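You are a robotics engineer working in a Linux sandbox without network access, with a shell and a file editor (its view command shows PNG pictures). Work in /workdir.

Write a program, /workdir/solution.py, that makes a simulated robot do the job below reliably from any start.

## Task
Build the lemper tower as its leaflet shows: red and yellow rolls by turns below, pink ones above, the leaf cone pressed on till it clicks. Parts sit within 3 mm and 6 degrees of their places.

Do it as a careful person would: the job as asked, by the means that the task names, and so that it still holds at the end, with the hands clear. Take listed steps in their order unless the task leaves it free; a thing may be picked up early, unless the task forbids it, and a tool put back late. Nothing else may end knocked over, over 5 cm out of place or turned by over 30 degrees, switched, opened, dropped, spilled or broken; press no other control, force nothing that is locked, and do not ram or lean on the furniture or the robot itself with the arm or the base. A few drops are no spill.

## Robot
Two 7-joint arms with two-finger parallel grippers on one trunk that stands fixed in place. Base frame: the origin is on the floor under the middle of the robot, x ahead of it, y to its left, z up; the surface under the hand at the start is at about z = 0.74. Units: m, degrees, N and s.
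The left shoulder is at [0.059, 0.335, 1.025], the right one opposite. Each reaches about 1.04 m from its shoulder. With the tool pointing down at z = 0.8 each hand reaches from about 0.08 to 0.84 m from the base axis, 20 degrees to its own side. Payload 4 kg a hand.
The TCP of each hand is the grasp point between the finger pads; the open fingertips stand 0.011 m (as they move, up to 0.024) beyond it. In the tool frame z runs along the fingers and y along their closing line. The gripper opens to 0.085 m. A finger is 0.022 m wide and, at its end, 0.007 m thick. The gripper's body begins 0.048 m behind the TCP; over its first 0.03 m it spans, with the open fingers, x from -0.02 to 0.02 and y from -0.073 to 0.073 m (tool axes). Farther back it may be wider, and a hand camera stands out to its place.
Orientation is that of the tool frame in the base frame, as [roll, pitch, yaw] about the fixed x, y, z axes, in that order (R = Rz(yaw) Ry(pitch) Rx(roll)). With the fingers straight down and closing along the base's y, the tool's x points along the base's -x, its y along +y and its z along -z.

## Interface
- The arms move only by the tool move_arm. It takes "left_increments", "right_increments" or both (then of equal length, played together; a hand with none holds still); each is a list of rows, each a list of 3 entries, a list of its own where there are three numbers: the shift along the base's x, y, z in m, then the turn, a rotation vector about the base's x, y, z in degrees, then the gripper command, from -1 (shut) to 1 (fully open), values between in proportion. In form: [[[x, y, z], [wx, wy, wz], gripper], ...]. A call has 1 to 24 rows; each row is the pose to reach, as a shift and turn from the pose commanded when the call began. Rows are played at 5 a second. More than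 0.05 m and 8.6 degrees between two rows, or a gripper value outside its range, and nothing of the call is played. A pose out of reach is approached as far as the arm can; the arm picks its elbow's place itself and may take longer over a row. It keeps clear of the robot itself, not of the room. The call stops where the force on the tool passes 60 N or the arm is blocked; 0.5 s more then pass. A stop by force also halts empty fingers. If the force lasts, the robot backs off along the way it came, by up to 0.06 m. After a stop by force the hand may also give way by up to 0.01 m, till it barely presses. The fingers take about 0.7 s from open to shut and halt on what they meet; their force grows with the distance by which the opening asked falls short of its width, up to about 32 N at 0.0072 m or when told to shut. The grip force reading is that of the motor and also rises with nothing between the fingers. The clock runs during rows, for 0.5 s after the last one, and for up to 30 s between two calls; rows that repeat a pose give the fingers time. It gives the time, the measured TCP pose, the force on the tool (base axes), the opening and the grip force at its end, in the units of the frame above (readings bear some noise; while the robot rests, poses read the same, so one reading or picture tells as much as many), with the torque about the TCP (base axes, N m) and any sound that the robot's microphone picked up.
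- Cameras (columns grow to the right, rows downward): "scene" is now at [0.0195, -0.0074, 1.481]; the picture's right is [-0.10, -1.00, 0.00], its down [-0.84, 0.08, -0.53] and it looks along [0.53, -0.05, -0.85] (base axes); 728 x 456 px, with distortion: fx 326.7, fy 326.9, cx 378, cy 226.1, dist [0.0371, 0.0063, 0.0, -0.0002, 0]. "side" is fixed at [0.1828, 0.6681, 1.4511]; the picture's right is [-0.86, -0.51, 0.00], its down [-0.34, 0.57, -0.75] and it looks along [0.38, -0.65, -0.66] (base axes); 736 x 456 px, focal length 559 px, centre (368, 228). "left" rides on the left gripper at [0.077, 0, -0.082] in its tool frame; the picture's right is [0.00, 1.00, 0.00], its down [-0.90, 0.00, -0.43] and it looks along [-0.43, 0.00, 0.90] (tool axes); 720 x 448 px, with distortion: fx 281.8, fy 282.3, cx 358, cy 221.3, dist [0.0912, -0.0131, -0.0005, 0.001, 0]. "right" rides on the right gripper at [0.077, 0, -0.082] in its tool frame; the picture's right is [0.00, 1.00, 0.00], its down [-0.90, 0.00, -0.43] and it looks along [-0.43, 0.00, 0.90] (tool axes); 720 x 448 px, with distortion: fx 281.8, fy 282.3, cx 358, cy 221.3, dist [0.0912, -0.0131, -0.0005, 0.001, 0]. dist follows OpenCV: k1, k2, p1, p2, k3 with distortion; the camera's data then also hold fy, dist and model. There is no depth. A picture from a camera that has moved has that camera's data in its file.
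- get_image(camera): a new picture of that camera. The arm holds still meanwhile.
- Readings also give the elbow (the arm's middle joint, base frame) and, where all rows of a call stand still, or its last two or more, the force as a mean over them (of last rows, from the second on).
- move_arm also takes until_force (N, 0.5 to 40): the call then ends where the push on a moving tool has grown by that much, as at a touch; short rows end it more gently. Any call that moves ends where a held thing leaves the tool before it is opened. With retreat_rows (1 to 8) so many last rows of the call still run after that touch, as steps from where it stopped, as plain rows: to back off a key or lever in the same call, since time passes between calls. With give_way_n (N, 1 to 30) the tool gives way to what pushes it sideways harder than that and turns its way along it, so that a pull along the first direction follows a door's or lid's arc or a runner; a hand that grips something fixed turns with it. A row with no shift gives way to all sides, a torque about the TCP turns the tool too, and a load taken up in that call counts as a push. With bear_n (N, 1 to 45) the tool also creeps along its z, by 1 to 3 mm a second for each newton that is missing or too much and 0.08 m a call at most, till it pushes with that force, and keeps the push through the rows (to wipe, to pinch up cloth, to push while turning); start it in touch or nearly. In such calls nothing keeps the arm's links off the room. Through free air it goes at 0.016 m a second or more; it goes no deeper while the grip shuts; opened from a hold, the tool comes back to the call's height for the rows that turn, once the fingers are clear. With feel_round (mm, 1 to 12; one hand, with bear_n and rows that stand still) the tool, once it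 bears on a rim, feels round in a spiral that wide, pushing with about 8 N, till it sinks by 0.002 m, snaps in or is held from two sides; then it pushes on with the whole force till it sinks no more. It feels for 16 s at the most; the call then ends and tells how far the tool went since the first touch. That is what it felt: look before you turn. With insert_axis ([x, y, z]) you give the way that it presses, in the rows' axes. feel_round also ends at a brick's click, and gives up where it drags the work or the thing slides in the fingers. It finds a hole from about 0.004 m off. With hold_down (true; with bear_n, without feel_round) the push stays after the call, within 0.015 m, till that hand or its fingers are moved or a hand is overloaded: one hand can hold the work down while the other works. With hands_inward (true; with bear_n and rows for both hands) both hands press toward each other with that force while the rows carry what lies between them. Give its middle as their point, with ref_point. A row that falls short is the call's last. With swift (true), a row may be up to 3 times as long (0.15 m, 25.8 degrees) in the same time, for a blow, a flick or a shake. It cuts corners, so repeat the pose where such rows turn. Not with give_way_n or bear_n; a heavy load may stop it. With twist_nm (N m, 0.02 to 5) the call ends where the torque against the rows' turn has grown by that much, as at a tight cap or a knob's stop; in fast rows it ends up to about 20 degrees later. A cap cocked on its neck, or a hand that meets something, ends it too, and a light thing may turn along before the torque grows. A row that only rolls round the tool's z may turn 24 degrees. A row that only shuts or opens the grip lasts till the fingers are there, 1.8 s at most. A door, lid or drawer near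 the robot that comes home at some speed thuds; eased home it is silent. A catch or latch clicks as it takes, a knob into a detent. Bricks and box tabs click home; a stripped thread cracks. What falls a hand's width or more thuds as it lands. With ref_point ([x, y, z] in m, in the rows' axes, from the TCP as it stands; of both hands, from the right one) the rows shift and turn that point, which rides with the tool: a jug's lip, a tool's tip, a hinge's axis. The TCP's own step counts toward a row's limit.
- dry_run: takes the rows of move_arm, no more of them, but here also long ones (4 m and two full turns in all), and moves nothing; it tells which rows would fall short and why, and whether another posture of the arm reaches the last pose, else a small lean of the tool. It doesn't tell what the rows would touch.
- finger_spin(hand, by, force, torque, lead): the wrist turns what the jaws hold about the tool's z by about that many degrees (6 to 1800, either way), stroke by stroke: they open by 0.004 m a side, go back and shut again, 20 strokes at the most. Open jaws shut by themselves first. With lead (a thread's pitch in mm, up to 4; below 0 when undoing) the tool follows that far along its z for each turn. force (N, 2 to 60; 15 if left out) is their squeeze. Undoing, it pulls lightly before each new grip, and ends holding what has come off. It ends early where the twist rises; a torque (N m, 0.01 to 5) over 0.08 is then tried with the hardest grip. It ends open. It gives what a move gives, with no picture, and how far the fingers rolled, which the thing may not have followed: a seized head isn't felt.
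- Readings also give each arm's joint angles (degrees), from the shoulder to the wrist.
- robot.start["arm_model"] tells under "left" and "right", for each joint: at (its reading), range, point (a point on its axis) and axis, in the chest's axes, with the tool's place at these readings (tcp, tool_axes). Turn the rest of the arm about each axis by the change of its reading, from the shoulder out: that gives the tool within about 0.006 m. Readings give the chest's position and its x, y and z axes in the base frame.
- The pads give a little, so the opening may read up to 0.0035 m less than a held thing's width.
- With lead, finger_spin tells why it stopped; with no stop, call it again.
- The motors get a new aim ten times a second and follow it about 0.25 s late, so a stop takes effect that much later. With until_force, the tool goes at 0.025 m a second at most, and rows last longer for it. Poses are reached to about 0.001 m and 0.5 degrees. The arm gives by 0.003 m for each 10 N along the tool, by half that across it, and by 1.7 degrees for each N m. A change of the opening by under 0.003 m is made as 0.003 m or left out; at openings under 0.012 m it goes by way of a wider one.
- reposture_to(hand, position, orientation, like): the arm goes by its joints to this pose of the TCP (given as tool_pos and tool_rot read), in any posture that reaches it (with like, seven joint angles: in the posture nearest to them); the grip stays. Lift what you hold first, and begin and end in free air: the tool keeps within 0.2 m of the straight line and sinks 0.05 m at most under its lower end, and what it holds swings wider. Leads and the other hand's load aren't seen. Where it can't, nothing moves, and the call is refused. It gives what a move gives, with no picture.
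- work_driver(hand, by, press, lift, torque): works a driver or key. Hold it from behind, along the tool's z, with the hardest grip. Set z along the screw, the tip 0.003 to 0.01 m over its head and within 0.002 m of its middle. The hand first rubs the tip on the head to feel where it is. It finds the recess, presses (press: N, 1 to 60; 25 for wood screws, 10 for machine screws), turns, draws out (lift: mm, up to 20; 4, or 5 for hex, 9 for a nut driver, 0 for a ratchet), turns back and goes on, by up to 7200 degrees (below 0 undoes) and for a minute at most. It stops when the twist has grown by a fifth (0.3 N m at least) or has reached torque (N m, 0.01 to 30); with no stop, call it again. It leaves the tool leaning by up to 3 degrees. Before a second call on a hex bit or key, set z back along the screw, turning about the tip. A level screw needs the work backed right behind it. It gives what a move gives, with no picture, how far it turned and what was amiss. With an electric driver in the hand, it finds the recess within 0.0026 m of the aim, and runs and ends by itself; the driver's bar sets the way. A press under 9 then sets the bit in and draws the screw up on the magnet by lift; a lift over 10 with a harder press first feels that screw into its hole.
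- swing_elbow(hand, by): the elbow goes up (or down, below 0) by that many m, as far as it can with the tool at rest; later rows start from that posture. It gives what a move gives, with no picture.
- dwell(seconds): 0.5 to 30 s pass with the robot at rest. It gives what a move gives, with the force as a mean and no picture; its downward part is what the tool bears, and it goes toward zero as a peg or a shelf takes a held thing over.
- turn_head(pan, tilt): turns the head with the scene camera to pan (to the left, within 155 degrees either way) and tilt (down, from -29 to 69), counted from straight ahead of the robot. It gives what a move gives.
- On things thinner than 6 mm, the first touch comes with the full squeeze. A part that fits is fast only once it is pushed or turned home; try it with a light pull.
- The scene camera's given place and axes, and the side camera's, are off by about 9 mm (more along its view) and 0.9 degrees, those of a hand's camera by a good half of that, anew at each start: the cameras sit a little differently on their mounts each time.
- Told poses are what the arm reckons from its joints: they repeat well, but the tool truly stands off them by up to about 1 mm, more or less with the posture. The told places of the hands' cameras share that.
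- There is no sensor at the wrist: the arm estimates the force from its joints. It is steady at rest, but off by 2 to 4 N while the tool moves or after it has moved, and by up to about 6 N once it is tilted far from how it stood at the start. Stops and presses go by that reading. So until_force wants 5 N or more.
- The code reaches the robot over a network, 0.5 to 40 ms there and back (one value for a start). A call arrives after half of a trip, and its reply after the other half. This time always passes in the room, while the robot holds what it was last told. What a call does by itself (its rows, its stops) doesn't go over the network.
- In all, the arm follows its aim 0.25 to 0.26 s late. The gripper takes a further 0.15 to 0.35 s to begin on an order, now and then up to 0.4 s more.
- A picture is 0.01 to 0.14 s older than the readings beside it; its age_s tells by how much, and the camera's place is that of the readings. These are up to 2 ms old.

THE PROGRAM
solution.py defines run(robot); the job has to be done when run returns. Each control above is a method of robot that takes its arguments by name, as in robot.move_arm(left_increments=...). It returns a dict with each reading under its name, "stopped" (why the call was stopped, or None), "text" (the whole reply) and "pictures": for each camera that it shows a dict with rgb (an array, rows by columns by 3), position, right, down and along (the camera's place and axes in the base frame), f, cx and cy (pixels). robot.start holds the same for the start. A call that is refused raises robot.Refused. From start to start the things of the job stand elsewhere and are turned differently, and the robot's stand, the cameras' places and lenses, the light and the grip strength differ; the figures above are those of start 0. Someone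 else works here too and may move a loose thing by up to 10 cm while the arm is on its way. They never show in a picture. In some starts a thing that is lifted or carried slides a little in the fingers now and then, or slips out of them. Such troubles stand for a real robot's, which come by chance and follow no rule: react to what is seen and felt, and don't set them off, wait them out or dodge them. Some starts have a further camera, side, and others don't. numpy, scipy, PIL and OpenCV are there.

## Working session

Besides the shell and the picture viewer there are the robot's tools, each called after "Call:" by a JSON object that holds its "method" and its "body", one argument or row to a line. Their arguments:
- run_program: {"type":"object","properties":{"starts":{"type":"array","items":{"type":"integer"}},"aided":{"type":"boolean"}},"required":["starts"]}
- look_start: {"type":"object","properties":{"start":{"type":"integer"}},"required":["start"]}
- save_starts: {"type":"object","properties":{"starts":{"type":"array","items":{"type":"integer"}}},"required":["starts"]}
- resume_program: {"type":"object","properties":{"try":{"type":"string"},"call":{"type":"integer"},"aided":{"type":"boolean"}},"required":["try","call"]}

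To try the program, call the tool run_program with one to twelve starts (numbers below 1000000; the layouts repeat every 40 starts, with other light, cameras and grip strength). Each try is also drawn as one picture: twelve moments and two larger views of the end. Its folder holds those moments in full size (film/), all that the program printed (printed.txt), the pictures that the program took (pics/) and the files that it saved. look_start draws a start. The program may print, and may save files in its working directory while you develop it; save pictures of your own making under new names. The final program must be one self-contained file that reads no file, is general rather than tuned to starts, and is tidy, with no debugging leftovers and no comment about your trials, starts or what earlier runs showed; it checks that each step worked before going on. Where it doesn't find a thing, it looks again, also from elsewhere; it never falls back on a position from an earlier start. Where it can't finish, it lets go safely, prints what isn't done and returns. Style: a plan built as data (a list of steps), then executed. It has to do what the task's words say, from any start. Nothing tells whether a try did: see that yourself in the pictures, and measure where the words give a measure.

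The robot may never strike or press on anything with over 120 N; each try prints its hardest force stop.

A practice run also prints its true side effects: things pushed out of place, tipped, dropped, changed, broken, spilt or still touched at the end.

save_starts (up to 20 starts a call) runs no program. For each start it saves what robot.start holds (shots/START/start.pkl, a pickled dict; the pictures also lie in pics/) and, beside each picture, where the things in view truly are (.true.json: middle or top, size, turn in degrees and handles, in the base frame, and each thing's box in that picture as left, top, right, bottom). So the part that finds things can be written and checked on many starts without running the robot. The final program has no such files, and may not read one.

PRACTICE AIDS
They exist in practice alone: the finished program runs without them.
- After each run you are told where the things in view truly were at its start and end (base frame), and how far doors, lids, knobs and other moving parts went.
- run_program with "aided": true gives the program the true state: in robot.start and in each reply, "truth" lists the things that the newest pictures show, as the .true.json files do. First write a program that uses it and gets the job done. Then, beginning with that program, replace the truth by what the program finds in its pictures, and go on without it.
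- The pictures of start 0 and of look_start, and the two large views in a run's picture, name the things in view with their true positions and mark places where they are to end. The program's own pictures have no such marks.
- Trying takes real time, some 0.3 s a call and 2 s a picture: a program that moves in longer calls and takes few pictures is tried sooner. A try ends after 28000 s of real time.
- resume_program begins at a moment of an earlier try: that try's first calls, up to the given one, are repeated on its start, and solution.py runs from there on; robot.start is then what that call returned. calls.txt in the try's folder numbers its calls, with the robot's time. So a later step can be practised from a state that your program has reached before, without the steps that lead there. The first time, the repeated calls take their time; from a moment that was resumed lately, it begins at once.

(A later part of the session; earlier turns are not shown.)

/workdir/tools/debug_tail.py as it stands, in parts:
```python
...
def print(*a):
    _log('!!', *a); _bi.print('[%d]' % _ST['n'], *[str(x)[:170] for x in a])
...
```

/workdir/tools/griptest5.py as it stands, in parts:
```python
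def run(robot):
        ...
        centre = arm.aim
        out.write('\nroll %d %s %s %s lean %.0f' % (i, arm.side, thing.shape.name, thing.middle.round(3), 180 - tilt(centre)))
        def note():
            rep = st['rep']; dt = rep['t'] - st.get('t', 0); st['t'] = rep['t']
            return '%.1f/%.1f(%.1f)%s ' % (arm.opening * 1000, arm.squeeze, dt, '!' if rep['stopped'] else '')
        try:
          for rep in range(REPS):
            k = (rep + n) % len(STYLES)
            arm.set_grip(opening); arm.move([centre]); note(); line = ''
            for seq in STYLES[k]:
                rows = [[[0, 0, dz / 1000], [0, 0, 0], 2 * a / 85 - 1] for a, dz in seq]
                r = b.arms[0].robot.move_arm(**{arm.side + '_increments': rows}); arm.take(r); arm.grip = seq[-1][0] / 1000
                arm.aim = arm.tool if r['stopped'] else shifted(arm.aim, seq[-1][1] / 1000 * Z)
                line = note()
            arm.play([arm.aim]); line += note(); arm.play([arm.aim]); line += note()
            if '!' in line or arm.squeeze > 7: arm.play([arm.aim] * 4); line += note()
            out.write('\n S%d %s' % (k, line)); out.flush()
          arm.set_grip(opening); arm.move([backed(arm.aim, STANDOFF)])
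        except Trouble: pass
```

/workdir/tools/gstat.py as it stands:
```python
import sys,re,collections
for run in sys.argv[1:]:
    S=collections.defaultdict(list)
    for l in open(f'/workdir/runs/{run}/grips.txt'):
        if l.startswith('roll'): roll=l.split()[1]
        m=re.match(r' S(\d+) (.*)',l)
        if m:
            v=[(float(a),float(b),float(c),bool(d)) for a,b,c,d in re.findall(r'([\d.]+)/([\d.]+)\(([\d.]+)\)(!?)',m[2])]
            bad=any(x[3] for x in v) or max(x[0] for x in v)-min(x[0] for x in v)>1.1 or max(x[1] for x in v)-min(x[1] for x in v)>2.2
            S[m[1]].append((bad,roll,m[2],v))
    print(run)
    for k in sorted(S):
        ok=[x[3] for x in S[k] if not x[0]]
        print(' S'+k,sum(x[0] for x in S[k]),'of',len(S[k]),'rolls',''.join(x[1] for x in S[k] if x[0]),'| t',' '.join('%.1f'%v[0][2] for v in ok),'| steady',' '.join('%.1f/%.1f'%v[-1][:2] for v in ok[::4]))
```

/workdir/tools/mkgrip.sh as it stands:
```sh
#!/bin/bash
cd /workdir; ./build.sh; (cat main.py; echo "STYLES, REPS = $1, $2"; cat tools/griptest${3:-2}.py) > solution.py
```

```bash
cd /workdir && grep -n "^STYLES" solution.py && cat runs/036_start49/grips.txt | cut -c1-120 | head -60; grep -n "Grip(" src/30_shapes.py; cat build.sh
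```

```text
1994:STYLES, REPS = [[[(35.2,0)]*3], [[(38.6,0)],[(35.2,0)]*3], [[(42,0)],[(35.2,0)]*3], [[(48,.3),(44,.6),(41,.9),(38.3,1.2),(35.2,1.5)]], [[(35.2,.6),(35.2,1.2),(35.2,1.8)]], [[(36.2,0)]*3]], 12

roll 0 left red roll [0.665 0.258 0.766] lean 1
 S1 38.9/0.1(2.1)! 35.3/1.2(1.2) 35.3/1.5(0.7) 35.3/1.6(1.3) 
 S2 35.7/0.8(1.5) 35.7/1.3(0.8) 35.7/1.8(0.7) 
 S3 35.7/6.6(2.0) 41.2/2.0(0.8)! 35.7/1.1(0.7) 35.7/1.0(1.3) 
 S4 35.3/0.0(2.0)! 35.9/0.9(0.8) 35.9/0.8(0.7) 35.9/1.3(1.3) 
 S5 36.7/0.1(1.5) 36.7/0.1(0.7) 36.7/0.1(0.7) 
 S0 35.9/0.9(1.5) 35.9/0.7(0.7) 35.9/0.5(0.7) 
 S1 35.7/0.3(1.1) 35.7/0.7(0.8) 35.3/1.2(0.7) 
 S2 35.9/0.8(1.6) 35.9/1.9(0.7) 35.9/1.1(0.7) 
 S3 35.9/0.8(1.9) 35.9/0.4(0.8) 35.9/0.9(0.7) 
 S4 35.7/1.2(1.6) 35.7/0.9(0.7) 35.7/0.6(0.7) 
 S5 36.3/0.1(1.5) 36.3/0.0(0.7) 36.3/0.1(0.7) 
 S0 35.9/1.3(1.5) 35.9/1.2(0.7) 35.9/1.3(0.7) 
roll 1 left red roll [0.496 0.184 0.766] lean 1
 S2 35.3/1.6(1.3) 35.3/1.3(0.7) 35.3/2.1(0.8) 
 S3 35.7/2.0(1.9) 35.7/1.5(0.7) 35.7/1.1(0.7) 
 S4 36.3/0.1(2.4)! 36.3/0.1(0.8) 36.3/0.0(0.7) 36.3/0.1(1.3) 
 S5 36.3/0.0(1.5) 36.3/0.0(0.7) 36.3/0.0(0.7) 
 S0 35.7/0.0(1.7) 35.7/0.7(0.7) 35.7/0.4(0.7) 
 S1 35.7/0.3(1.1) 35.7/0.0(0.8) 35.7/0.1(0.7) 
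 S2 35.7/0.3(1.6) 35.7/0.0(0.7) 35.7/0.0(0.7) 
 S3 35.7/0.2(1.8) 35.7/0.0(0.7) 35.7/0.1(0.7) 
 S4 35.7/0.2(1.5) 35.7/0.1(0.7) 35.7/0.0(0.7) 
 S5 36.3/0.1(1.5) 36.3/0.0(0.7) 36.3/0.1(0.8) 
 S0 35.7/0.0(1.5) 35.7/0.5(0.8) 35.7/0.2(0.7) 
 S1 35.7/0.0(1.1) 35.7/0.1(0.7) 35.7/0.0(0.7) 
roll 2 left red roll [0.587 0.349 0.766] lean 1
 S3 35.7/1.2(1.8) 35.7/1.3(0.7) 35.7/1.3(0.7) 
 S4 36.3/3.1(2.3)! 35.7/1.5(0.7) 35.9/1.2(0.8) 35.9/1.2(1.3) 
 S5 36.7/0.2(1.9)! 36.7/0.6(0.7) 36.7/1.2(0.8) 36.7/0.9(1.3) 
 S0 34.9/1.3(2.2) 34.9/1.0(0.7) 34.9/1.2(0.7) 
 S1 35.3/0.8(1.1) 35.7/1.2(0.7) 35.7/1.4(0.7) 
 S2 35.9/1.0(1.5) 35.7/1.1(0.8) 35.9/1.3(0.7) 
 S3 35.3/1.4(1.7) 35.3/1.4(0.7) 35.3/1.2(0.7) 
 S4 35.7/1.1(1.7) 35.7/0.9(0.7) 35.7/0.4(0.8) 
 S5 30.0/8.2(2.3) 36.3/0.0(0.5)! 36.3/1.4(0.8) 36.3/1.3(1.3) 
 S0 35.3/0.8(2.5) 35.3/1.4(0.7) 35.3/0.9(0.7) 
 S1 35.9/1.5(1.1) 35.9/0.9(0.7) 35.7/0.9(0.7) 
 S2 34.4/1.8(1.7) 34.9/1.5(0.8) 34.9/1.7(0.7) 
roll 3 left yellow roll [0.671 0.344 0.766] lean 1
 S4 35.7/0.4(2.1)! 35.9/0.7(0.7) 35.9/0.9(0.8) 35.7/0.8(1.3) 
 S5 36.7/0.1(1.6) 36.7/0.1(0.7) 36.7/0.2(0.7) 
 S0 35.7/0.0(1.9)! 35.7/0.1(0.7) 35.9/0.9(0.7) 35.7/0.2(1.3) 
 S1 35.3/0.1(1.6)! 35.7/0.3(0.7) 35.9/1.5(0.8) 35.7/1.0(1.3) 
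 S2 34.0/1.4(1.7) 34.0/0.9(0.7) 34.0/1.4(0.7) 
 S3 35.3/0.6(1.6) 35.3/1.0(0.7) 35.3/0.8(0.7) 
 S4 35.7/1.0(1.5) 35.7/0.5(0.7) 35.7/1.2(0.8) 
 S5 36.7/0.0(1.5) 36.7/0.1(0.8) 36.7/0.1(0.7) 
 S0 34.0/1.2(1.8) 34.0/1.3(0.7) 34.0/1.5(0.7) 
 S1 35.3/0.7(1.1) 35.7/1.5(0.7) 35.3/0.9(0.7) 
 S2 35.7/1.1(1.5) 35.7/1.4(0.8) 35.7/0.4(0.7) 
 S3 34.0/14.1(1.8) 35.3/0.0(0.9)! 35.7/0.8(0.7) 35.9/1.0(1.3) 
roll 4 left yellow roll [0.5   0.269 0.766] lean 1
 S5 36.3/0.0(1.8)! 36.7/1.2(0.7) 36.7/0.5(0.7) 36.7/0.8(1.4) 
 S0 35.3/1.4(1.5) 35.3/1.1(0.8) 35.3/0.7(0.7) 
 S1 35.7/1.0(1.1) 35.7/0.6(0.7) 35.7/1.5(0.7) 
 S2 35.3/0.0(2.0)! 35.7/0.4(0.8) 35.7/0.8(0.7) 35.7/0.7(1.3) 
 S3 35.7/0.5(1.9) 35.7/0.2(0.8) 35.7/0.4(0.7) 
 S4 35.7/0.1(1.5) 35.7/0.0(0.8) 35.7/0.1(0.7) 
48:    return Grip(tool, width, width + 2 * play, cost)
#!/bin/bash
cd /workdir
cat src/[0-9]*.py > main.py
if [ "$1" = dbg ]; then cat main.py tools/debug_tail.py > solution.py; elif [ "$1" = final ]; then cp main.py solution.py; fi
```

```bash
cd /workdir && R(){ python3 -c "
import sys
a=[float(x) for x in sys.argv[2:]];d=float(sys.argv[1]);print([(x,round(d*(i+1),2)) for i,x in enumerate(a)])" "$@"; }
tools/mkgrip.sh "[[[(35.2,0)]*3], [$(R .3 48 44 41 38.3 35.2)], [$(R .2 48 46 44 42 40.5 39 37.5 36.3 35.2)], [$(R .3 47 43 39 35.2)], [$(R .2 48 44 41 38.3 35.2 35.2 35.2 35.2)], [$(R 0 48 44 41 38.3 35.2)]]" 12 5; grep -n "^STYLES" solution.py | cut -c1-300
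```

```text
1994:STYLES, REPS = [[[(35.2,0)]*3], [[(48.0, 0.3), (44.0, 0.6), (41.0, 0.9), (38.3, 1.2), (35.2, 1.5)]], [[(48.0, 0.2), (46.0, 0.4), (44.0, 0.6), (42.0, 0.8), (40.5, 1.0), (39.0, 1.2), (37.5, 1.4), (36.3, 1.6), (35.2, 1.8)]], [[(47.0, 0.3), (43.0, 0.6), (39.0, 0.9), (35.2, 1.2)]], [[(48.0, 0.2), (4
```

Call:
{"method": "run_program", "body": {
  "starts": [41,7,22,55],
  "aided": true
}}

```text
start 41: the program ran to its end; ended at 998 s after 695 calls; force stops 0; side effects: none; picture: runs/037_start41/film.png
truly, at the start (base frame, m): tower base middle [0.453, 0.111, 0.816], turned -91.0 degrees; bamboo spacer middle [0.601, -0.313, 0.752], turned 87.0 degrees; upper tier middle [0.448, -0.129, 0.773], turned -91.0 degrees; red party roll middle [0.347, 0.28, 0.766], turned -61.0 degrees; yellow party roll middle [0.338, 0.373, 0.766], turned 123.0 degrees; red party roll middle [0.459, 0.466, 0.766], turned -89.0 degrees; yellow party roll middle [0.545, 0.499, 0.766], turned -84.0 degrees; red party roll middle [0.554, 0.375, 0.766], turned -128.0 degrees; yellow party roll middle [0.456, 0.296, 0.766], turned -89.0 degrees; pink party roll middle [0.356, 0.518, 0.766], turned -46.0 degrees; pink party roll middle [0.436, 0.377, 0.766], turned 54.0 degrees; pink party roll middle [0.549, 0.286, 0.766], turned 17.0 degrees; leaf cone middle [0.474, -0.268, 0.762], turned 165.0 degrees; tower parts board middle [0.453, 0.111, 0.744], turned -91.0 degrees; tower leaflet middle [0.716, 0.29, 0.873], turned -94.0 degrees
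truly, at the end (base frame, m): tower base middle [0.466, 0.15, 0.816], turned -91.0 degrees; bamboo spacer middle [0.601, -0.313, 0.752], turned 87.0 degrees; upper tier middle [0.448, -0.129, 0.773], turned -91.0 degrees; red party roll middle [0.348, 0.28, 0.766], turned -62.0 degrees; yellow party roll middle [0.338, 0.373, 0.766], turned 123.0 degrees; red party roll middle [0.461, 0.465, 0.766], turned -89.0 degrees; yellow party roll middle [0.546, 0.499, 0.766], turned -84.0 degrees; red party roll middle [0.553, 0.374, 0.766], turned -128.0 degrees; yellow party roll middle [0.456, 0.296, 0.766], turned -89.0 degrees; pink party roll middle [0.357, 0.518, 0.766], turned -46.0 degrees; pink party roll middle [0.436, 0.376, 0.766], turned 54.0 degrees; pink party roll middle [0.549, 0.286, 0.766], turned 17.0 degrees; leaf cone middle [0.475, -0.265, 0.762], turned 129.0 degrees; tower parts board middle [0.453, 0.111, 0.744], turned -91.0 degrees; tower leaflet middle [0.716, 0.29, 0.873], turned -94.0 degrees

start 7: the program ran to its end; ended at 1050 s after 757 calls; force stops 0; side effects: none; picture: runs/037_start7/film.png
truly, at the start (base frame, m): tower base middle [0.432, 0.035, 0.816], turned -91.0 degrees; bamboo spacer middle [0.284, -0.362, 0.769], turned 128.0 degrees; upper tier middle [0.428, -0.205, 0.773], turned -91.0 degrees; red party roll middle [0.28, 0.22, 0.759], turned -137.0 degrees; yellow party roll middle [0.354, 0.306, 0.766], turned -95.0 degrees; red party roll middle [0.424, 0.369, 0.766], turned -63.0 degrees; yellow party roll middle [0.55, 0.458, 0.766], turned -158.0 degrees; red party roll middle [0.52, 0.303, 0.766], turned -95.0 degrees; yellow party roll middle [0.41, 0.211, 0.766], turned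 -6.0 degrees; pink party roll middle [0.331, 0.402, 0.766], turned 54.0 degrees; pink party roll middle [0.437, 0.305, 0.766], turned -95.0 degrees; pink party roll middle [0.511, 0.203, 0.766], turned 44.0 degrees; leaf cone middle [0.452, -0.355, 0.762], turned 175.0 degrees; tower parts board middle [0.432, 0.035, 0.744], turned -91.0 degrees
truly, at the end (base frame, m): tower base middle [0.432, 0.035, 0.816], turned -91.0 degrees; bamboo spacer middle [0.284, -0.362, 0.769], turned 128.0 degrees; upper tier middle [0.428, -0.205, 0.773], turned -91.0 degrees; red party roll middle [0.276, 0.225, 0.757], turned -137.0 degrees; yellow party roll middle [0.353, 0.306, 0.766], turned -95.0 degrees; red party roll middle [0.424, 0.369, 0.766], turned -64.0 degrees; yellow party roll middle [0.549, 0.457, 0.766], turned -158.0 degrees; red party roll middle [0.521, 0.302, 0.766], turned -95.0 degrees; yellow party roll middle [0.409, 0.212, 0.766], turned -7.0 degrees; pink party roll middle [0.331, 0.401, 0.766], turned 53.0 degrees; pink party roll middle [0.437, 0.304, 0.766], turned -95.0 degrees; pink party roll middle [0.51, 0.201, 0.766], turned 43.0 degrees; leaf cone middle [0.452, -0.359, 0.762], turned -149.0 degrees; tower parts board middle [0.432, 0.035, 0.744], turned -91.0 degrees; drip pan middle [0.569, -0.635, 0.75], turned -90.0 degrees; pan support middle [0.539, 0.37, 0.451], turned -90.0 degrees

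start 22: the program ran to its end; ended at 1069 s after 760 calls; force stops 0; side effects: none; picture: runs/037_start22/film.png
truly, at the start (base frame, m): tower base middle [0.63, -0.096, 0.816], turned -91.0 degrees; bamboo spacer middle [0.504, -0.492, 0.778], turned 156.0 degrees; upper tier middle [0.627, -0.336, 0.773], turned -91.0 degrees; red party roll middle [0.549, 0.106, 0.766], turned -4.0 degrees; yellow party roll middle [0.521, 0.243, 0.766], turned 106.0 degrees; red party roll middle [0.611, 0.311, 0.766], turned 169.0 degrees; yellow party roll middle [0.712, 0.31, 0.766], turned 9.0 degrees; red party roll middle [0.716, 0.191, 0.766], turned -102.0 degrees; yellow party roll middle [0.637, 0.106, 0.766], turned -8.0 degrees; pink party roll middle [0.528, 0.328, 0.766], turned -24.0 degrees; pink party roll middle [0.634, 0.174, 0.766], turned -95.0 degrees; pink party roll middle [0.716, 0.088, 0.766], turned -89.0 degrees; leaf cone middle [0.719, -0.508, 0.762], turned 33.0 degrees; tower parts board middle [0.63, -0.096, 0.744], turned -91.0 degrees
truly, at the end (base frame, m): tower base middle [0.63, -0.096, 0.816], turned -91.0 degrees; bamboo spacer middle [0.504, -0.492, 0.778], turned 156.0 degrees; upper tier middle [0.627, -0.336, 0.773], turned -91.0 degrees; red party roll middle [0.549, 0.106, 0.766], turned -4.0 degrees; yellow party roll middle [0.521, 0.243, 0.766], turned 105.0 degrees; red party roll middle [0.611, 0.311, 0.766], turned 169.0 degrees; yellow party roll middle [0.711, 0.311, 0.766], turned 9.0 degrees; red party roll middle [0.716, 0.192, 0.766], turned -103.0 degrees; yellow party roll middle [0.636, 0.103, 0.766], turned -7.0 degrees; pink party roll middle [0.527, 0.327, 0.766], turned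 -25.0 degrees; pink party roll middle [0.634, 0.175, 0.766], turned -95.0 degrees; pink party roll middle [0.716, 0.089, 0.766], turned -89.0 degrees; leaf cone middle [0.719, -0.508, 0.762], turned 33.0 degrees; tower parts board middle [0.63, -0.096, 0.744], turned -91.0 degrees; tower leaflet middle [0.938, -0.026, 0.873], turned -89.0 degrees

start 55: the program ran to its end; ended at 969 s after 674 calls; force stops 0; side effects: lt roll1 broken; lt roll3 broken; lt roll4 broken; picture: runs/037_start55/film.png
truly, at the start (base frame, m): tower base middle [0.52, 0.109, 0.816], turned -90.0 degrees; bamboo spacer middle [0.455, -0.301, 0.778], turned 56.0 degrees; upper tier middle [0.416, -0.137, 0.773], turned 12.0 degrees; red party roll middle [0.355, 0.27, 0.759], turned 33.0 degrees; yellow party roll middle [0.335, 0.37, 0.757], turned 1.0 degrees; red party roll middle [0.503, 0.519, 0.766], turned 2.0 degrees; yellow party roll middle [0.635, 0.525, 0.766], turned 45.0 degrees; red party roll middle [0.585, 0.448, 0.766], turned -75.0 degrees; yellow party roll middle [0.521, 0.294, 0.766], turned -88.0 degrees; pink party roll middle [0.439, 0.464, 0.766], turned -87.0 degrees; pink party roll middle [0.521, 0.379, 0.766], turned -94.0 degrees; pink party roll middle [0.615, 0.308, 0.766], turned 177.0 degrees; leaf cone middle [0.62, -0.383, 0.753], turned 159.0 degrees; tower parts board middle [0.52, 0.109, 0.744], turned -90.0 degrees
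truly, at the end (base frame, m): tower base middle [0.52, 0.109, 0.816], turned -90.0 degrees; bamboo spacer middle [0.455, -0.301, 0.778], turned 56.0 degrees; upper tier middle [0.416, -0.137, 0.773], turned 12.0 degrees; red party roll middle [0.355, 0.27, 0.759], turned 33.0 degrees; yellow party roll middle [0.334, 0.372, 0.757], turned 1.0 degrees; red party roll middle [0.504, 0.519, 0.766], turned 2.0 degrees; yellow party roll middle [0.635, 0.525, 0.766], turned 45.0 degrees; red party roll middle [0.585, 0.448, 0.766], turned -75.0 degrees; yellow party roll middle [0.521, 0.293, 0.766], turned -88.0 degrees; pink party roll middle [0.44, 0.464, 0.766], turned -87.0 degrees; pink party roll middle [0.521, 0.378, 0.766], turned -94.0 degrees; pink party roll middle [0.615, 0.308, 0.766], turned 177.0 degrees; leaf cone middle [0.62, -0.383, 0.753], turned 159.0 degrees; tower parts board middle [0.52, 0.109, 0.744], turned -90.0 degrees; pan support middle [0.639, 0.42, 0.451], turned -90.0 degrees
```

```bash
cd /workdir && python3 tools/gstat.py $(ls runs | grep -E '^037_') | cut -c1-40; awk '/^roll/{p=1} p' runs/037_start55/grips.txt | cut -c1-100 | head -70
```

```text
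037_start22
 S0 0 of 18 rolls  | t 1.7 1.5 1.9 1.7 1
 S1 1 of 18 rolls 1 | t 2.2 2.0 1.8 2.1 
 S2 1 of 18 rolls 1 | t 2.5 2.6 2.6 2.6 
 S3 4 of 18 rolls 4567 | t 1.7 1.7 1.8 1
 S4 5 of 18 rolls 02358 | t 2.2 2.5 2.7 
 S5 4 of 18 rolls 0123 | t 1.9 1.8 1.7 1
037_start41
 S0 4 of 16 rolls 1256 | t 1.7 1.5 1.6 1
 S1 0 of 16 rolls  | t 1.7 1.7 1.9 1.9 1
 S2 2 of 16 rolls 56 | t 2.7 3.0 2.6 3.0
 S3 2 of 16 rolls 06 | t 1.7 1.5 1.9 1.9
 S4 2 of 16 rolls 28 | t 2.6 2.2 2.4 2.7
 S5 3 of 16 rolls 147 | t 1.9 1.7 1.6 1.
037_start55
 S0 4 of 16 rolls 1357 | t 1.5 1.7 1.8 1
 S1 0 of 16 rolls  | t 1.9 1.7 2.0 1.9 1
 S2 0 of 16 rolls  | t 2.5 2.5 2.6 3.6 3
 S3 2 of 16 rolls 27 | t 1.7 1.7 1.9 1.7
 S4 0 of 16 rolls  | t 2.4 2.6 2.5 2.5 2
 S5 1 of 16 rolls 5 | t 2.1 2.1 1.8 1.9 
037_start7
 S0 7 of 18 rolls 2345567 | t 1.5 1.5 1.
 S1 0 of 18 rolls  | t 2.1 1.8 2.1 1.8 1
 S2 0 of 18 rolls  | t 3.1 2.8 2.5 3.4 3
 S3 1 of 18 rolls 8 | t 1.8 1.7 1.6 1.5 
 S4 3 of 18 rolls 045 | t 2.3 2.7 2.5 2.
 S5 1 of 18 rolls 1 | t 1.8 1.8 2.3 1.9 
roll 1 left red roll [0.585 0.447 0.766] lean 1
 S1 35.7/1.4(1.9) 35.7/2.0(0.7) 35.7/1.0(0.7) 
 S2 35.2/1.4(2.5) 35.2/1.5(0.8) 35.2/1.4(0.7) 
 S3 34.0/2.5(1.7) 34.0/2.5(0.7) 34.0/2.1(0.7) 
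 S4 35.2/1.4(2.4) 35.2/1.1(0.7) 35.2/1.2(0.7) 
 S5 35.7/1.2(2.1) 35.7/0.8(0.7) 35.7/1.4(0.8) 
 S0 35.2/0.0(1.7)! 35.2/0.1(0.8) 35.2/0.2(0.7) 35.2/0.0(1.3) 
 S1 35.2/0.1(1.7) 35.2/0.0(0.8) 35.2/0.0(0.7) 
 S2 36.1/0.1(2.5) 36.1/0.1(0.8) 36.1/0.0(0.7) 
 S3 35.7/0.0(1.7) 35.7/0.0(0.7) 35.7/0.0(0.8) 
 S4 35.2/0.1(2.6) 35.2/0.0(0.7) 35.2/0.1(0.7) 
 S5 35.2/0.1(2.1) 35.2/0.0(0.8) 35.2/0.4(0.7) 
 S0 35.2/0.0(1.5) 35.2/0.2(0.7) 35.2/0.0(0.8) 
roll 2 left red roll [0.504 0.517 0.766] lean 1
 S2 34.7/1.7(2.6) 34.7/1.9(0.7) 34.7/1.5(0.7) 
 S3 34.0/13.2(1.7) 36.1/0.0(0.9)! 36.1/0.3(0.8) 36.1/0.7(1.3) 
 S4 35.2/0.8(2.5) 35.2/0.9(0.7) 35.2/0.7(0.8) 
 S5 35.2/1.1(1.8) 35.7/1.1(0.7) 35.2/0.9(0.7) 
 S0 35.7/0.5(1.7) 35.7/0.8(0.8) 35.7/1.0(0.7) 
 S1 35.7/0.9(2.0) 35.7/0.8(0.7) 35.7/0.8(0.7) 
 S2 34.7/1.0(3.6) 34.7/1.0(0.7) 34.7/1.4(0.8) 
 S3 35.7/0.7(1.9) 35.7/0.4(0.7) 35.7/0.9(0.7) 
 S4 35.7/1.2(2.5) 35.7/0.4(0.8) 35.7/0.3(0.7) 
 S5 35.7/1.4(1.9) 35.2/1.4(0.7) 35.2/1.1(0.8) 
 S0 35.7/1.1(1.8) 35.7/1.0(0.7) 35.7/0.9(0.7) 
 S1 35.7/1.3(1.9) 35.7/1.5(0.7) 35.7/1.5(0.8) 
roll 3 left yellow roll [0.635 0.525 0.765] lean 1
 S3 35.2/1.8(1.7) 35.7/1.4(0.7) 35.7/1.9(0.7) 
 S4 35.7/1.3(2.4) 35.7/1.5(0.7) 35.7/1.5(0.7) 
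 S5 35.7/1.3(2.1) 35.7/1.2(0.8) 35.7/1.3(0.7) 
 S0 34.7/0.1(2.3)! 34.7/0.7(0.7) 35.2/0.4(0.7) 35.2/0.6(1.3) 
 S1 35.2/0.3(1.8) 35.2/0.6(0.7) 35.2/0.1(0.7) 
 S2 34.5/1.2(3.3) 34.5/0.7(0.7) 34.5/1.0(0.8) 
 S3 35.2/0.1(2.1) 35.2/0.0(0.8) 35.2/0.0(0.7) 
 S4 35.2/0.0(2.6) 35.2/0.3(0.8) 35.2/0.0(0.7) 
 S5 35.2/1.1(1.7) 35.2/0.9(0.7) 35.2/1.0(0.7) 
 S0 35.2/0.5(1.8) 35.2/0.7(0.7) 35.2/0.1(0.7) 
 S1 35.2/0.4(1.7) 35.2/0.3(0.7) 35.2/0.0(0.7) 
 S2 35.2/0.6(3.2) 35.2/0.5(0.7) 35.2/0.3(0.7) 
roll 4 left yellow roll [0.52  0.292 0.766] lean 1
 S4 35.2/1.0(2.3) 35.2/0.9(0.7) 35.2/1.5(0.7) 
 S5 35.7/1.0(2.3) 35.7/1.1(0.7) 35.7/0.7(0.8) 
 S0 33.6/2.4(1.5) 33.6/2.3(0.7) 33.6/2.8(0.7) 
 S1 35.7/0.5(1.9) 35.7/1.2(0.8) 35.7/1.0(0.7) 
 S2 35.2/1.0(2.5) 35.2/1.2(0.8) 35.2/1.6(0.7) 
 S3 35.7/1.6(2.1) 35.7/1.4(0.7) 35.7/1.1(0.8) 
 S4 35.7/1.1(2.5) 35.7/1.6(0.7) 35.7/1.3(0.7) 
 S5 35.7/0.8(1.9) 35.7/1.5(0.8) 35.7/1.3(0.7) 
 S0 36.1/1.7(1.5) 36.1/1.6(0.7) 36.1/2.0(0.8) 
 S1 34.0/2.8(1.8) 34.0/2.8(0.7) 34.0/1.7(0.7) 
 S2 35.7/0.7(2.8) 35.7/1.1(0.7) 35.7/1.1(0.7) 
 S3 35.2/1.1(1.7) 35.2/1.3(0.8) 35.2/1.0(0.7) 
roll 5 right yellow roll [0.336 0.369 0.757] lean 16
 S5 35.7/1.8(2.1) 35.7/1.8(0.8) 35.7/1.8(0.7) 
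 S0 35.7/1.5(1.5) 36.1/1.1(0.7) 36.1/1.0(0.7) 
 S1 35.7/1.0(2.0) 35.7/1.5(0.7) 35.7/1.3(0.7) 
 S2 35.7/1.3(2.7) 35.7/1.6(0.7) 35.7/1.5(0.8) 
 S3 35.7/1.3(1.8) 35.7/0.8(0.7) 35.7/1.6(0.7) 
 S4 35.7/0.8(2.7) 35.7/1.7(0.8) 35.7/1.0(0.7) 
 S5 45.3/0.3(4.0)! 35.7/0.7(0.5)! 35.7/0.7(0.7) 35.7/0.6(1.3) 
 S0 34.7/0.1(2.0)! 35.2/0.5(0.7) 35.2/0.3(0.7) 35.2/0.0(1.4) 
 S1 35.7/0.0(2.1) 35.7/0.1(0.7) 35.7/0.1(0.7) 
 S2 34.7/0.4(3.4) 34.7/0.4(0.7) 34.7/0.2(0.8) 
 S3 35.7/0.1(1.7) 35.7/0.0(0.8) 35.7/0.0(0.7) 
 S4 35.2/0.0(2.7) 35.2/0.1(0.7) 35.2/0.0(0.7) 
roll 6 left pink roll [0.613 0.307 0.766] lean 1
 S0 35.7/1.3(1.6) 35.7/1.0(0.7) 35.7/1.3(0.7) 
 S1 35.7/1.4(2.0) 35.7/1.2(0.7) 35.7/1.0(0.7) 
 S2 35.7/1.6(2.7) 35.7/1.2(0.8) 35.7/1.3(0.7) 
 S3 35.7/1.1(1.5) 35.7/1.1(0.8) 35.7/1.2(0.7) 
```

```bash
cd /workdir && sed -e 's/rows = \[\[\[0, 0, dz \/ 1000\], \[0, 0, 0\], 2 \* a \/ 85 - 1\] for a, dz in seq\]/rows = [[(dz \/ 1000 * Z + dx \/ 1000 * arm.aim[:3, 0]).tolist(), [0, 0, 0], 2 * a \/ 85 - 1] for a, dz, dx in seq]/' -e 's/arm.set_grip(opening); arm.move(\[centre\]); note()/arm.move([centre]); arm.set_grip(opening); arm.move([centre]); note()/' tools/griptest5.py > tools/griptest6.py && grep -n "rows = " tools/griptest6.py && tools/mkgrip.sh "[[[(48,.3,0),(44,.6,0),(41,.9,0),(38.3,1.2,0),(35.2,1.5,0)]], [[(48,0,3),(44,0,0),(41,0,-3),(38.3,0,3),(35.2,0,0)]], [[(50,3,0),(35.2,0,0)]], [[(50,3,0),(31.5,0,0),(35.2,3,0)]], [[(50,3,0),(35.2,0,0),(35.2,0,.1),(35.2,3,0),(35.2,6,0)]], [[(50,3,0),(44,6,0),(38.5,3,0),(35.2,0,0)]]]" 12 6
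```

```text
44:                rows = [[(dz / 1000 * Z + dx / 1000 * arm.aim[:3, 0]).tolist(), [0, 0, 0], 2 * a / 85 - 1] for a, dz, dx in seq]
```

Call:
{"method": "run_program", "body": {
  "starts": [41,7,49,55],
  "aided": true
}}

```text
start 41: the program ran to its end; ended at 1216 s after 909 calls; force stops 0; side effects: none; picture: runs/038_start41/film.png
truly, at the start (base frame, m): tower base middle [0.453, 0.111, 0.816], turned -91.0 degrees; bamboo spacer middle [0.601, -0.313, 0.752], turned 87.0 degrees; upper tier middle [0.448, -0.129, 0.773], turned -91.0 degrees; red party roll middle [0.347, 0.28, 0.766], turned -61.0 degrees; yellow party roll middle [0.338, 0.373, 0.766], turned 123.0 degrees; red party roll middle [0.459, 0.466, 0.766], turned -89.0 degrees; yellow party roll middle [0.545, 0.499, 0.766], turned -84.0 degrees; red party roll middle [0.554, 0.375, 0.766], turned -128.0 degrees; yellow party roll middle [0.456, 0.296, 0.766], turned -89.0 degrees; pink party roll middle [0.356, 0.518, 0.766], turned -46.0 degrees; pink party roll middle [0.436, 0.377, 0.766], turned 54.0 degrees; pink party roll middle [0.549, 0.286, 0.766], turned 17.0 degrees; leaf cone middle [0.474, -0.268, 0.762], turned 165.0 degrees; tower parts board middle [0.453, 0.111, 0.744], turned -91.0 degrees; tower leaflet middle [0.716, 0.29, 0.873], turned -94.0 degrees
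truly, at the end (base frame, m): tower base middle [0.453, 0.111, 0.816], turned -91.0 degrees; bamboo spacer middle [0.601, -0.313, 0.752], turned 87.0 degrees; upper tier middle [0.448, -0.129, 0.773], turned -91.0 degrees; red party roll middle [0.349, 0.281, 0.766], turned -62.0 degrees; yellow party roll middle [0.32, 0.365, 0.763], turned 120.0 degrees; red party roll middle [0.459, 0.465, 0.766], turned -89.0 degrees; yellow party roll middle [0.544, 0.498, 0.766], turned -84.0 degrees; red party roll middle [0.555, 0.374, 0.766], turned -128.0 degrees; yellow party roll middle [0.455, 0.295, 0.766], turned -89.0 degrees; pink party roll middle [0.357, 0.52, 0.766], turned -46.0 degrees; pink party roll middle [0.438, 0.375, 0.766], turned 54.0 degrees; pink party roll middle [0.549, 0.284, 0.766], turned 17.0 degrees; leaf cone middle [0.475, -0.265, 0.762], turned 129.0 degrees; tower parts board middle [0.453, 0.111, 0.744], turned -91.0 degrees; tower leaflet middle [0.716, 0.29, 0.873], turned -94.0 degrees

start 7: the program ran to its end; ended at 1166 s after 894 calls; force stops 0; side effects: lt roll0 broken; lt roll7 broken; picture: runs/038_start7/film.png
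truly, at the start (base frame, m): tower base middle [0.432, 0.035, 0.816], turned -91.0 degrees; bamboo spacer middle [0.284, -0.362, 0.769], turned 128.0 degrees; upper tier middle [0.428, -0.205, 0.773], turned -91.0 degrees; red party roll middle [0.28, 0.22, 0.759], turned -137.0 degrees; yellow party roll middle [0.354, 0.306, 0.766], turned -95.0 degrees; red party roll middle [0.424, 0.369, 0.766], turned -63.0 degrees; yellow party roll middle [0.55, 0.458, 0.766], turned -158.0 degrees; red party roll middle [0.52, 0.303, 0.766], turned -95.0 degrees; yellow party roll middle [0.41, 0.211, 0.766], turned -6.0 degrees; pink party roll middle [0.331, 0.402, 0.766], turned 54.0 degrees; pink party roll middle [0.437, 0.305, 0.766], turned -95.0 degrees; pink party roll middle [0.511, 0.203, 0.766], turned 44.0 degrees; leaf cone middle [0.452, -0.355, 0.762], turned 175.0 degrees; tower parts board middle [0.432, 0.035, 0.744], turned -91.0 degrees
truly, at the end (base frame, m): tower base middle [0.432, 0.035, 0.816], turned -91.0 degrees; bamboo spacer middle [0.284, -0.362, 0.769], turned 128.0 degrees; upper tier middle [0.428, -0.205, 0.773], turned -91.0 degrees; red party roll middle [0.278, 0.223, 0.757], turned -137.0 degrees; yellow party roll middle [0.363, 0.275, 0.766], turned -87.0 degrees; red party roll middle [0.424, 0.369, 0.766], turned -63.0 degrees; yellow party roll middle [0.55, 0.456, 0.766], turned -158.0 degrees; red party roll middle [0.524, 0.302, 0.766], turned -95.0 degrees; yellow party roll middle [0.409, 0.209, 0.766], turned -7.0 degrees; pink party roll middle [0.329, 0.403, 0.766], turned 53.0 degrees; pink party roll middle [0.436, 0.304, 0.766], turned -95.0 degrees; pink party roll middle [0.512, 0.199, 0.766], turned 43.0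 degrees; leaf cone middle [0.452, -0.359, 0.762], turned -149.0 degrees; tower parts board middle [0.432, 0.035, 0.744], turned -91.0 degrees; drip pan middle [0.569, -0.635, 0.75], turned -90.0 degrees; pan support middle [0.539, 0.37, 0.451], turned -90.0 degrees

start 49: the program ran to its end; ended at 1143 s after 873 calls; force stops 0; side effects: none; picture: runs/038_start49/film.png
truly, at the start (base frame, m): tower base middle [0.567, -0.003, 0.816], turned -93.0 degrees; bamboo spacer middle [0.704, -0.404, 0.752], turned -93.0 degrees; upper tier middle [0.685, -0.242, 0.772], turned 82.0 degrees; red party roll middle [0.495, 0.187, 0.766], turned -90.0 degrees; yellow party roll middle [0.5, 0.272, 0.766], turned -97.0 degrees; red party roll middle [0.588, 0.352, 0.766], turned -91.0 degrees; yellow party roll middle [0.671, 0.347, 0.766], turned -90.0 degrees; red party roll middle [0.666, 0.262, 0.766], turned -97.0 degrees; yellow party roll middle [0.578, 0.182, 0.766], turned -91.0 degrees; pink party roll middle [0.507, 0.42, 0.766], turned -16.0 degrees; pink party roll middle [0.581, 0.29, 0.766], turned 90.0 degrees; pink party roll middle [0.661, 0.177, 0.766], turned -91.0 degrees; leaf cone middle [0.551, -0.423, 0.762], turned -98.0 degrees; tower parts board middle [0.567, -0.003, 0.744], turned -93.0 degrees
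truly, at the end (base frame, m): tower base middle [0.567, -0.003, 0.816], turned -93.0 degrees; bamboo spacer middle [0.704, -0.404, 0.752], turned -93.0 degrees; upper tier middle [0.685, -0.242, 0.772], turned 82.0 degrees; red party roll middle [0.495, 0.186, 0.766], turned -90.0 degrees; yellow party roll middle [0.499, 0.27, 0.766], turned -97.0 degrees; red party roll middle [0.589, 0.351, 0.766], turned -91.0 degrees; yellow party roll middle [0.67, 0.345, 0.766], turned -90.0 degrees; red party roll middle [0.668, 0.26, 0.766], turned -98.0 degrees; yellow party roll middle [0.58, 0.18, 0.766], turned -91.0 degrees; pink party roll middle [0.506, 0.418, 0.766], turned -16.0 degrees; pink party roll middle [0.584, 0.289, 0.766], turned 90.0 degrees; pink party roll middle [0.66, 0.176, 0.766], turned -91.0 degrees; leaf cone middle [0.551, -0.423, 0.762], turned -98.0 degrees; tower parts board middle [0.567, -0.003, 0.744], turned -93.0 degrees; tower leaflet middle [0.871, 0.14, 0.873], turned -91.0 degrees

start 55: the program ran to its end; ended at 1070 s after 794 calls; force stops 0; side effects: lt roll3 broken; picture: runs/038_start55/film.png
truly, at the start (base frame, m): tower base middle [0.52, 0.109, 0.816], turned -90.0 degrees; bamboo spacer middle [0.455, -0.301, 0.778], turned 56.0 degrees; upper tier middle [0.416, -0.137, 0.773], turned 12.0 degrees; red party roll middle [0.355, 0.27, 0.759], turned 33.0 degrees; yellow party roll middle [0.335, 0.37, 0.757], turned 1.0 degrees; red party roll middle [0.503, 0.519, 0.766], turned 2.0 degrees; yellow party roll middle [0.635, 0.525, 0.766], turned 45.0 degrees; red party roll middle [0.585, 0.448, 0.766], turned -75.0 degrees; yellow party roll middle [0.521, 0.294, 0.766], turned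 -88.0 degrees; pink party roll middle [0.439, 0.464, 0.766], turned -87.0 degrees; pink party roll middle [0.521, 0.379, 0.766], turned -94.0 degrees; pink party roll middle [0.615, 0.308, 0.766], turned 177.0 degrees; leaf cone middle [0.62, -0.383, 0.753], turned 159.0 degrees; tower parts board middle [0.52, 0.109, 0.744], turned -90.0 degrees
truly, at the end (base frame, m): tower base middle [0.52, 0.109, 0.816], turned -90.0 degrees; bamboo spacer middle [0.455, -0.301, 0.778], turned 56.0 degrees; upper tier middle [0.416, -0.137, 0.773], turned 12.0 degrees; red party roll middle [0.355, 0.27, 0.759], turned 33.0 degrees; yellow party roll middle [0.335, 0.376, 0.757], turned 1.0 degrees; red party roll middle [0.504, 0.519, 0.766], turned 2.0 degrees; yellow party roll middle [0.637, 0.524, 0.766], turned 45.0 degrees; red party roll middle [0.588, 0.449, 0.766], turned -75.0 degrees; yellow party roll middle [0.524, 0.293, 0.766], turned -88.0 degrees; pink party roll middle [0.44, 0.463, 0.766], turned -87.0 degrees; pink party roll middle [0.523, 0.379, 0.766], turned -94.0 degrees; pink party roll middle [0.616, 0.307, 0.766], turned 177.0 degrees; leaf cone middle [0.62, -0.383, 0.753], turned 159.0 degrees; tower parts board middle [0.52, 0.109, 0.744], turned -90.0 degrees; pan support middle [0.639, 0.42, 0.451], turned -90.0 degrees
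```

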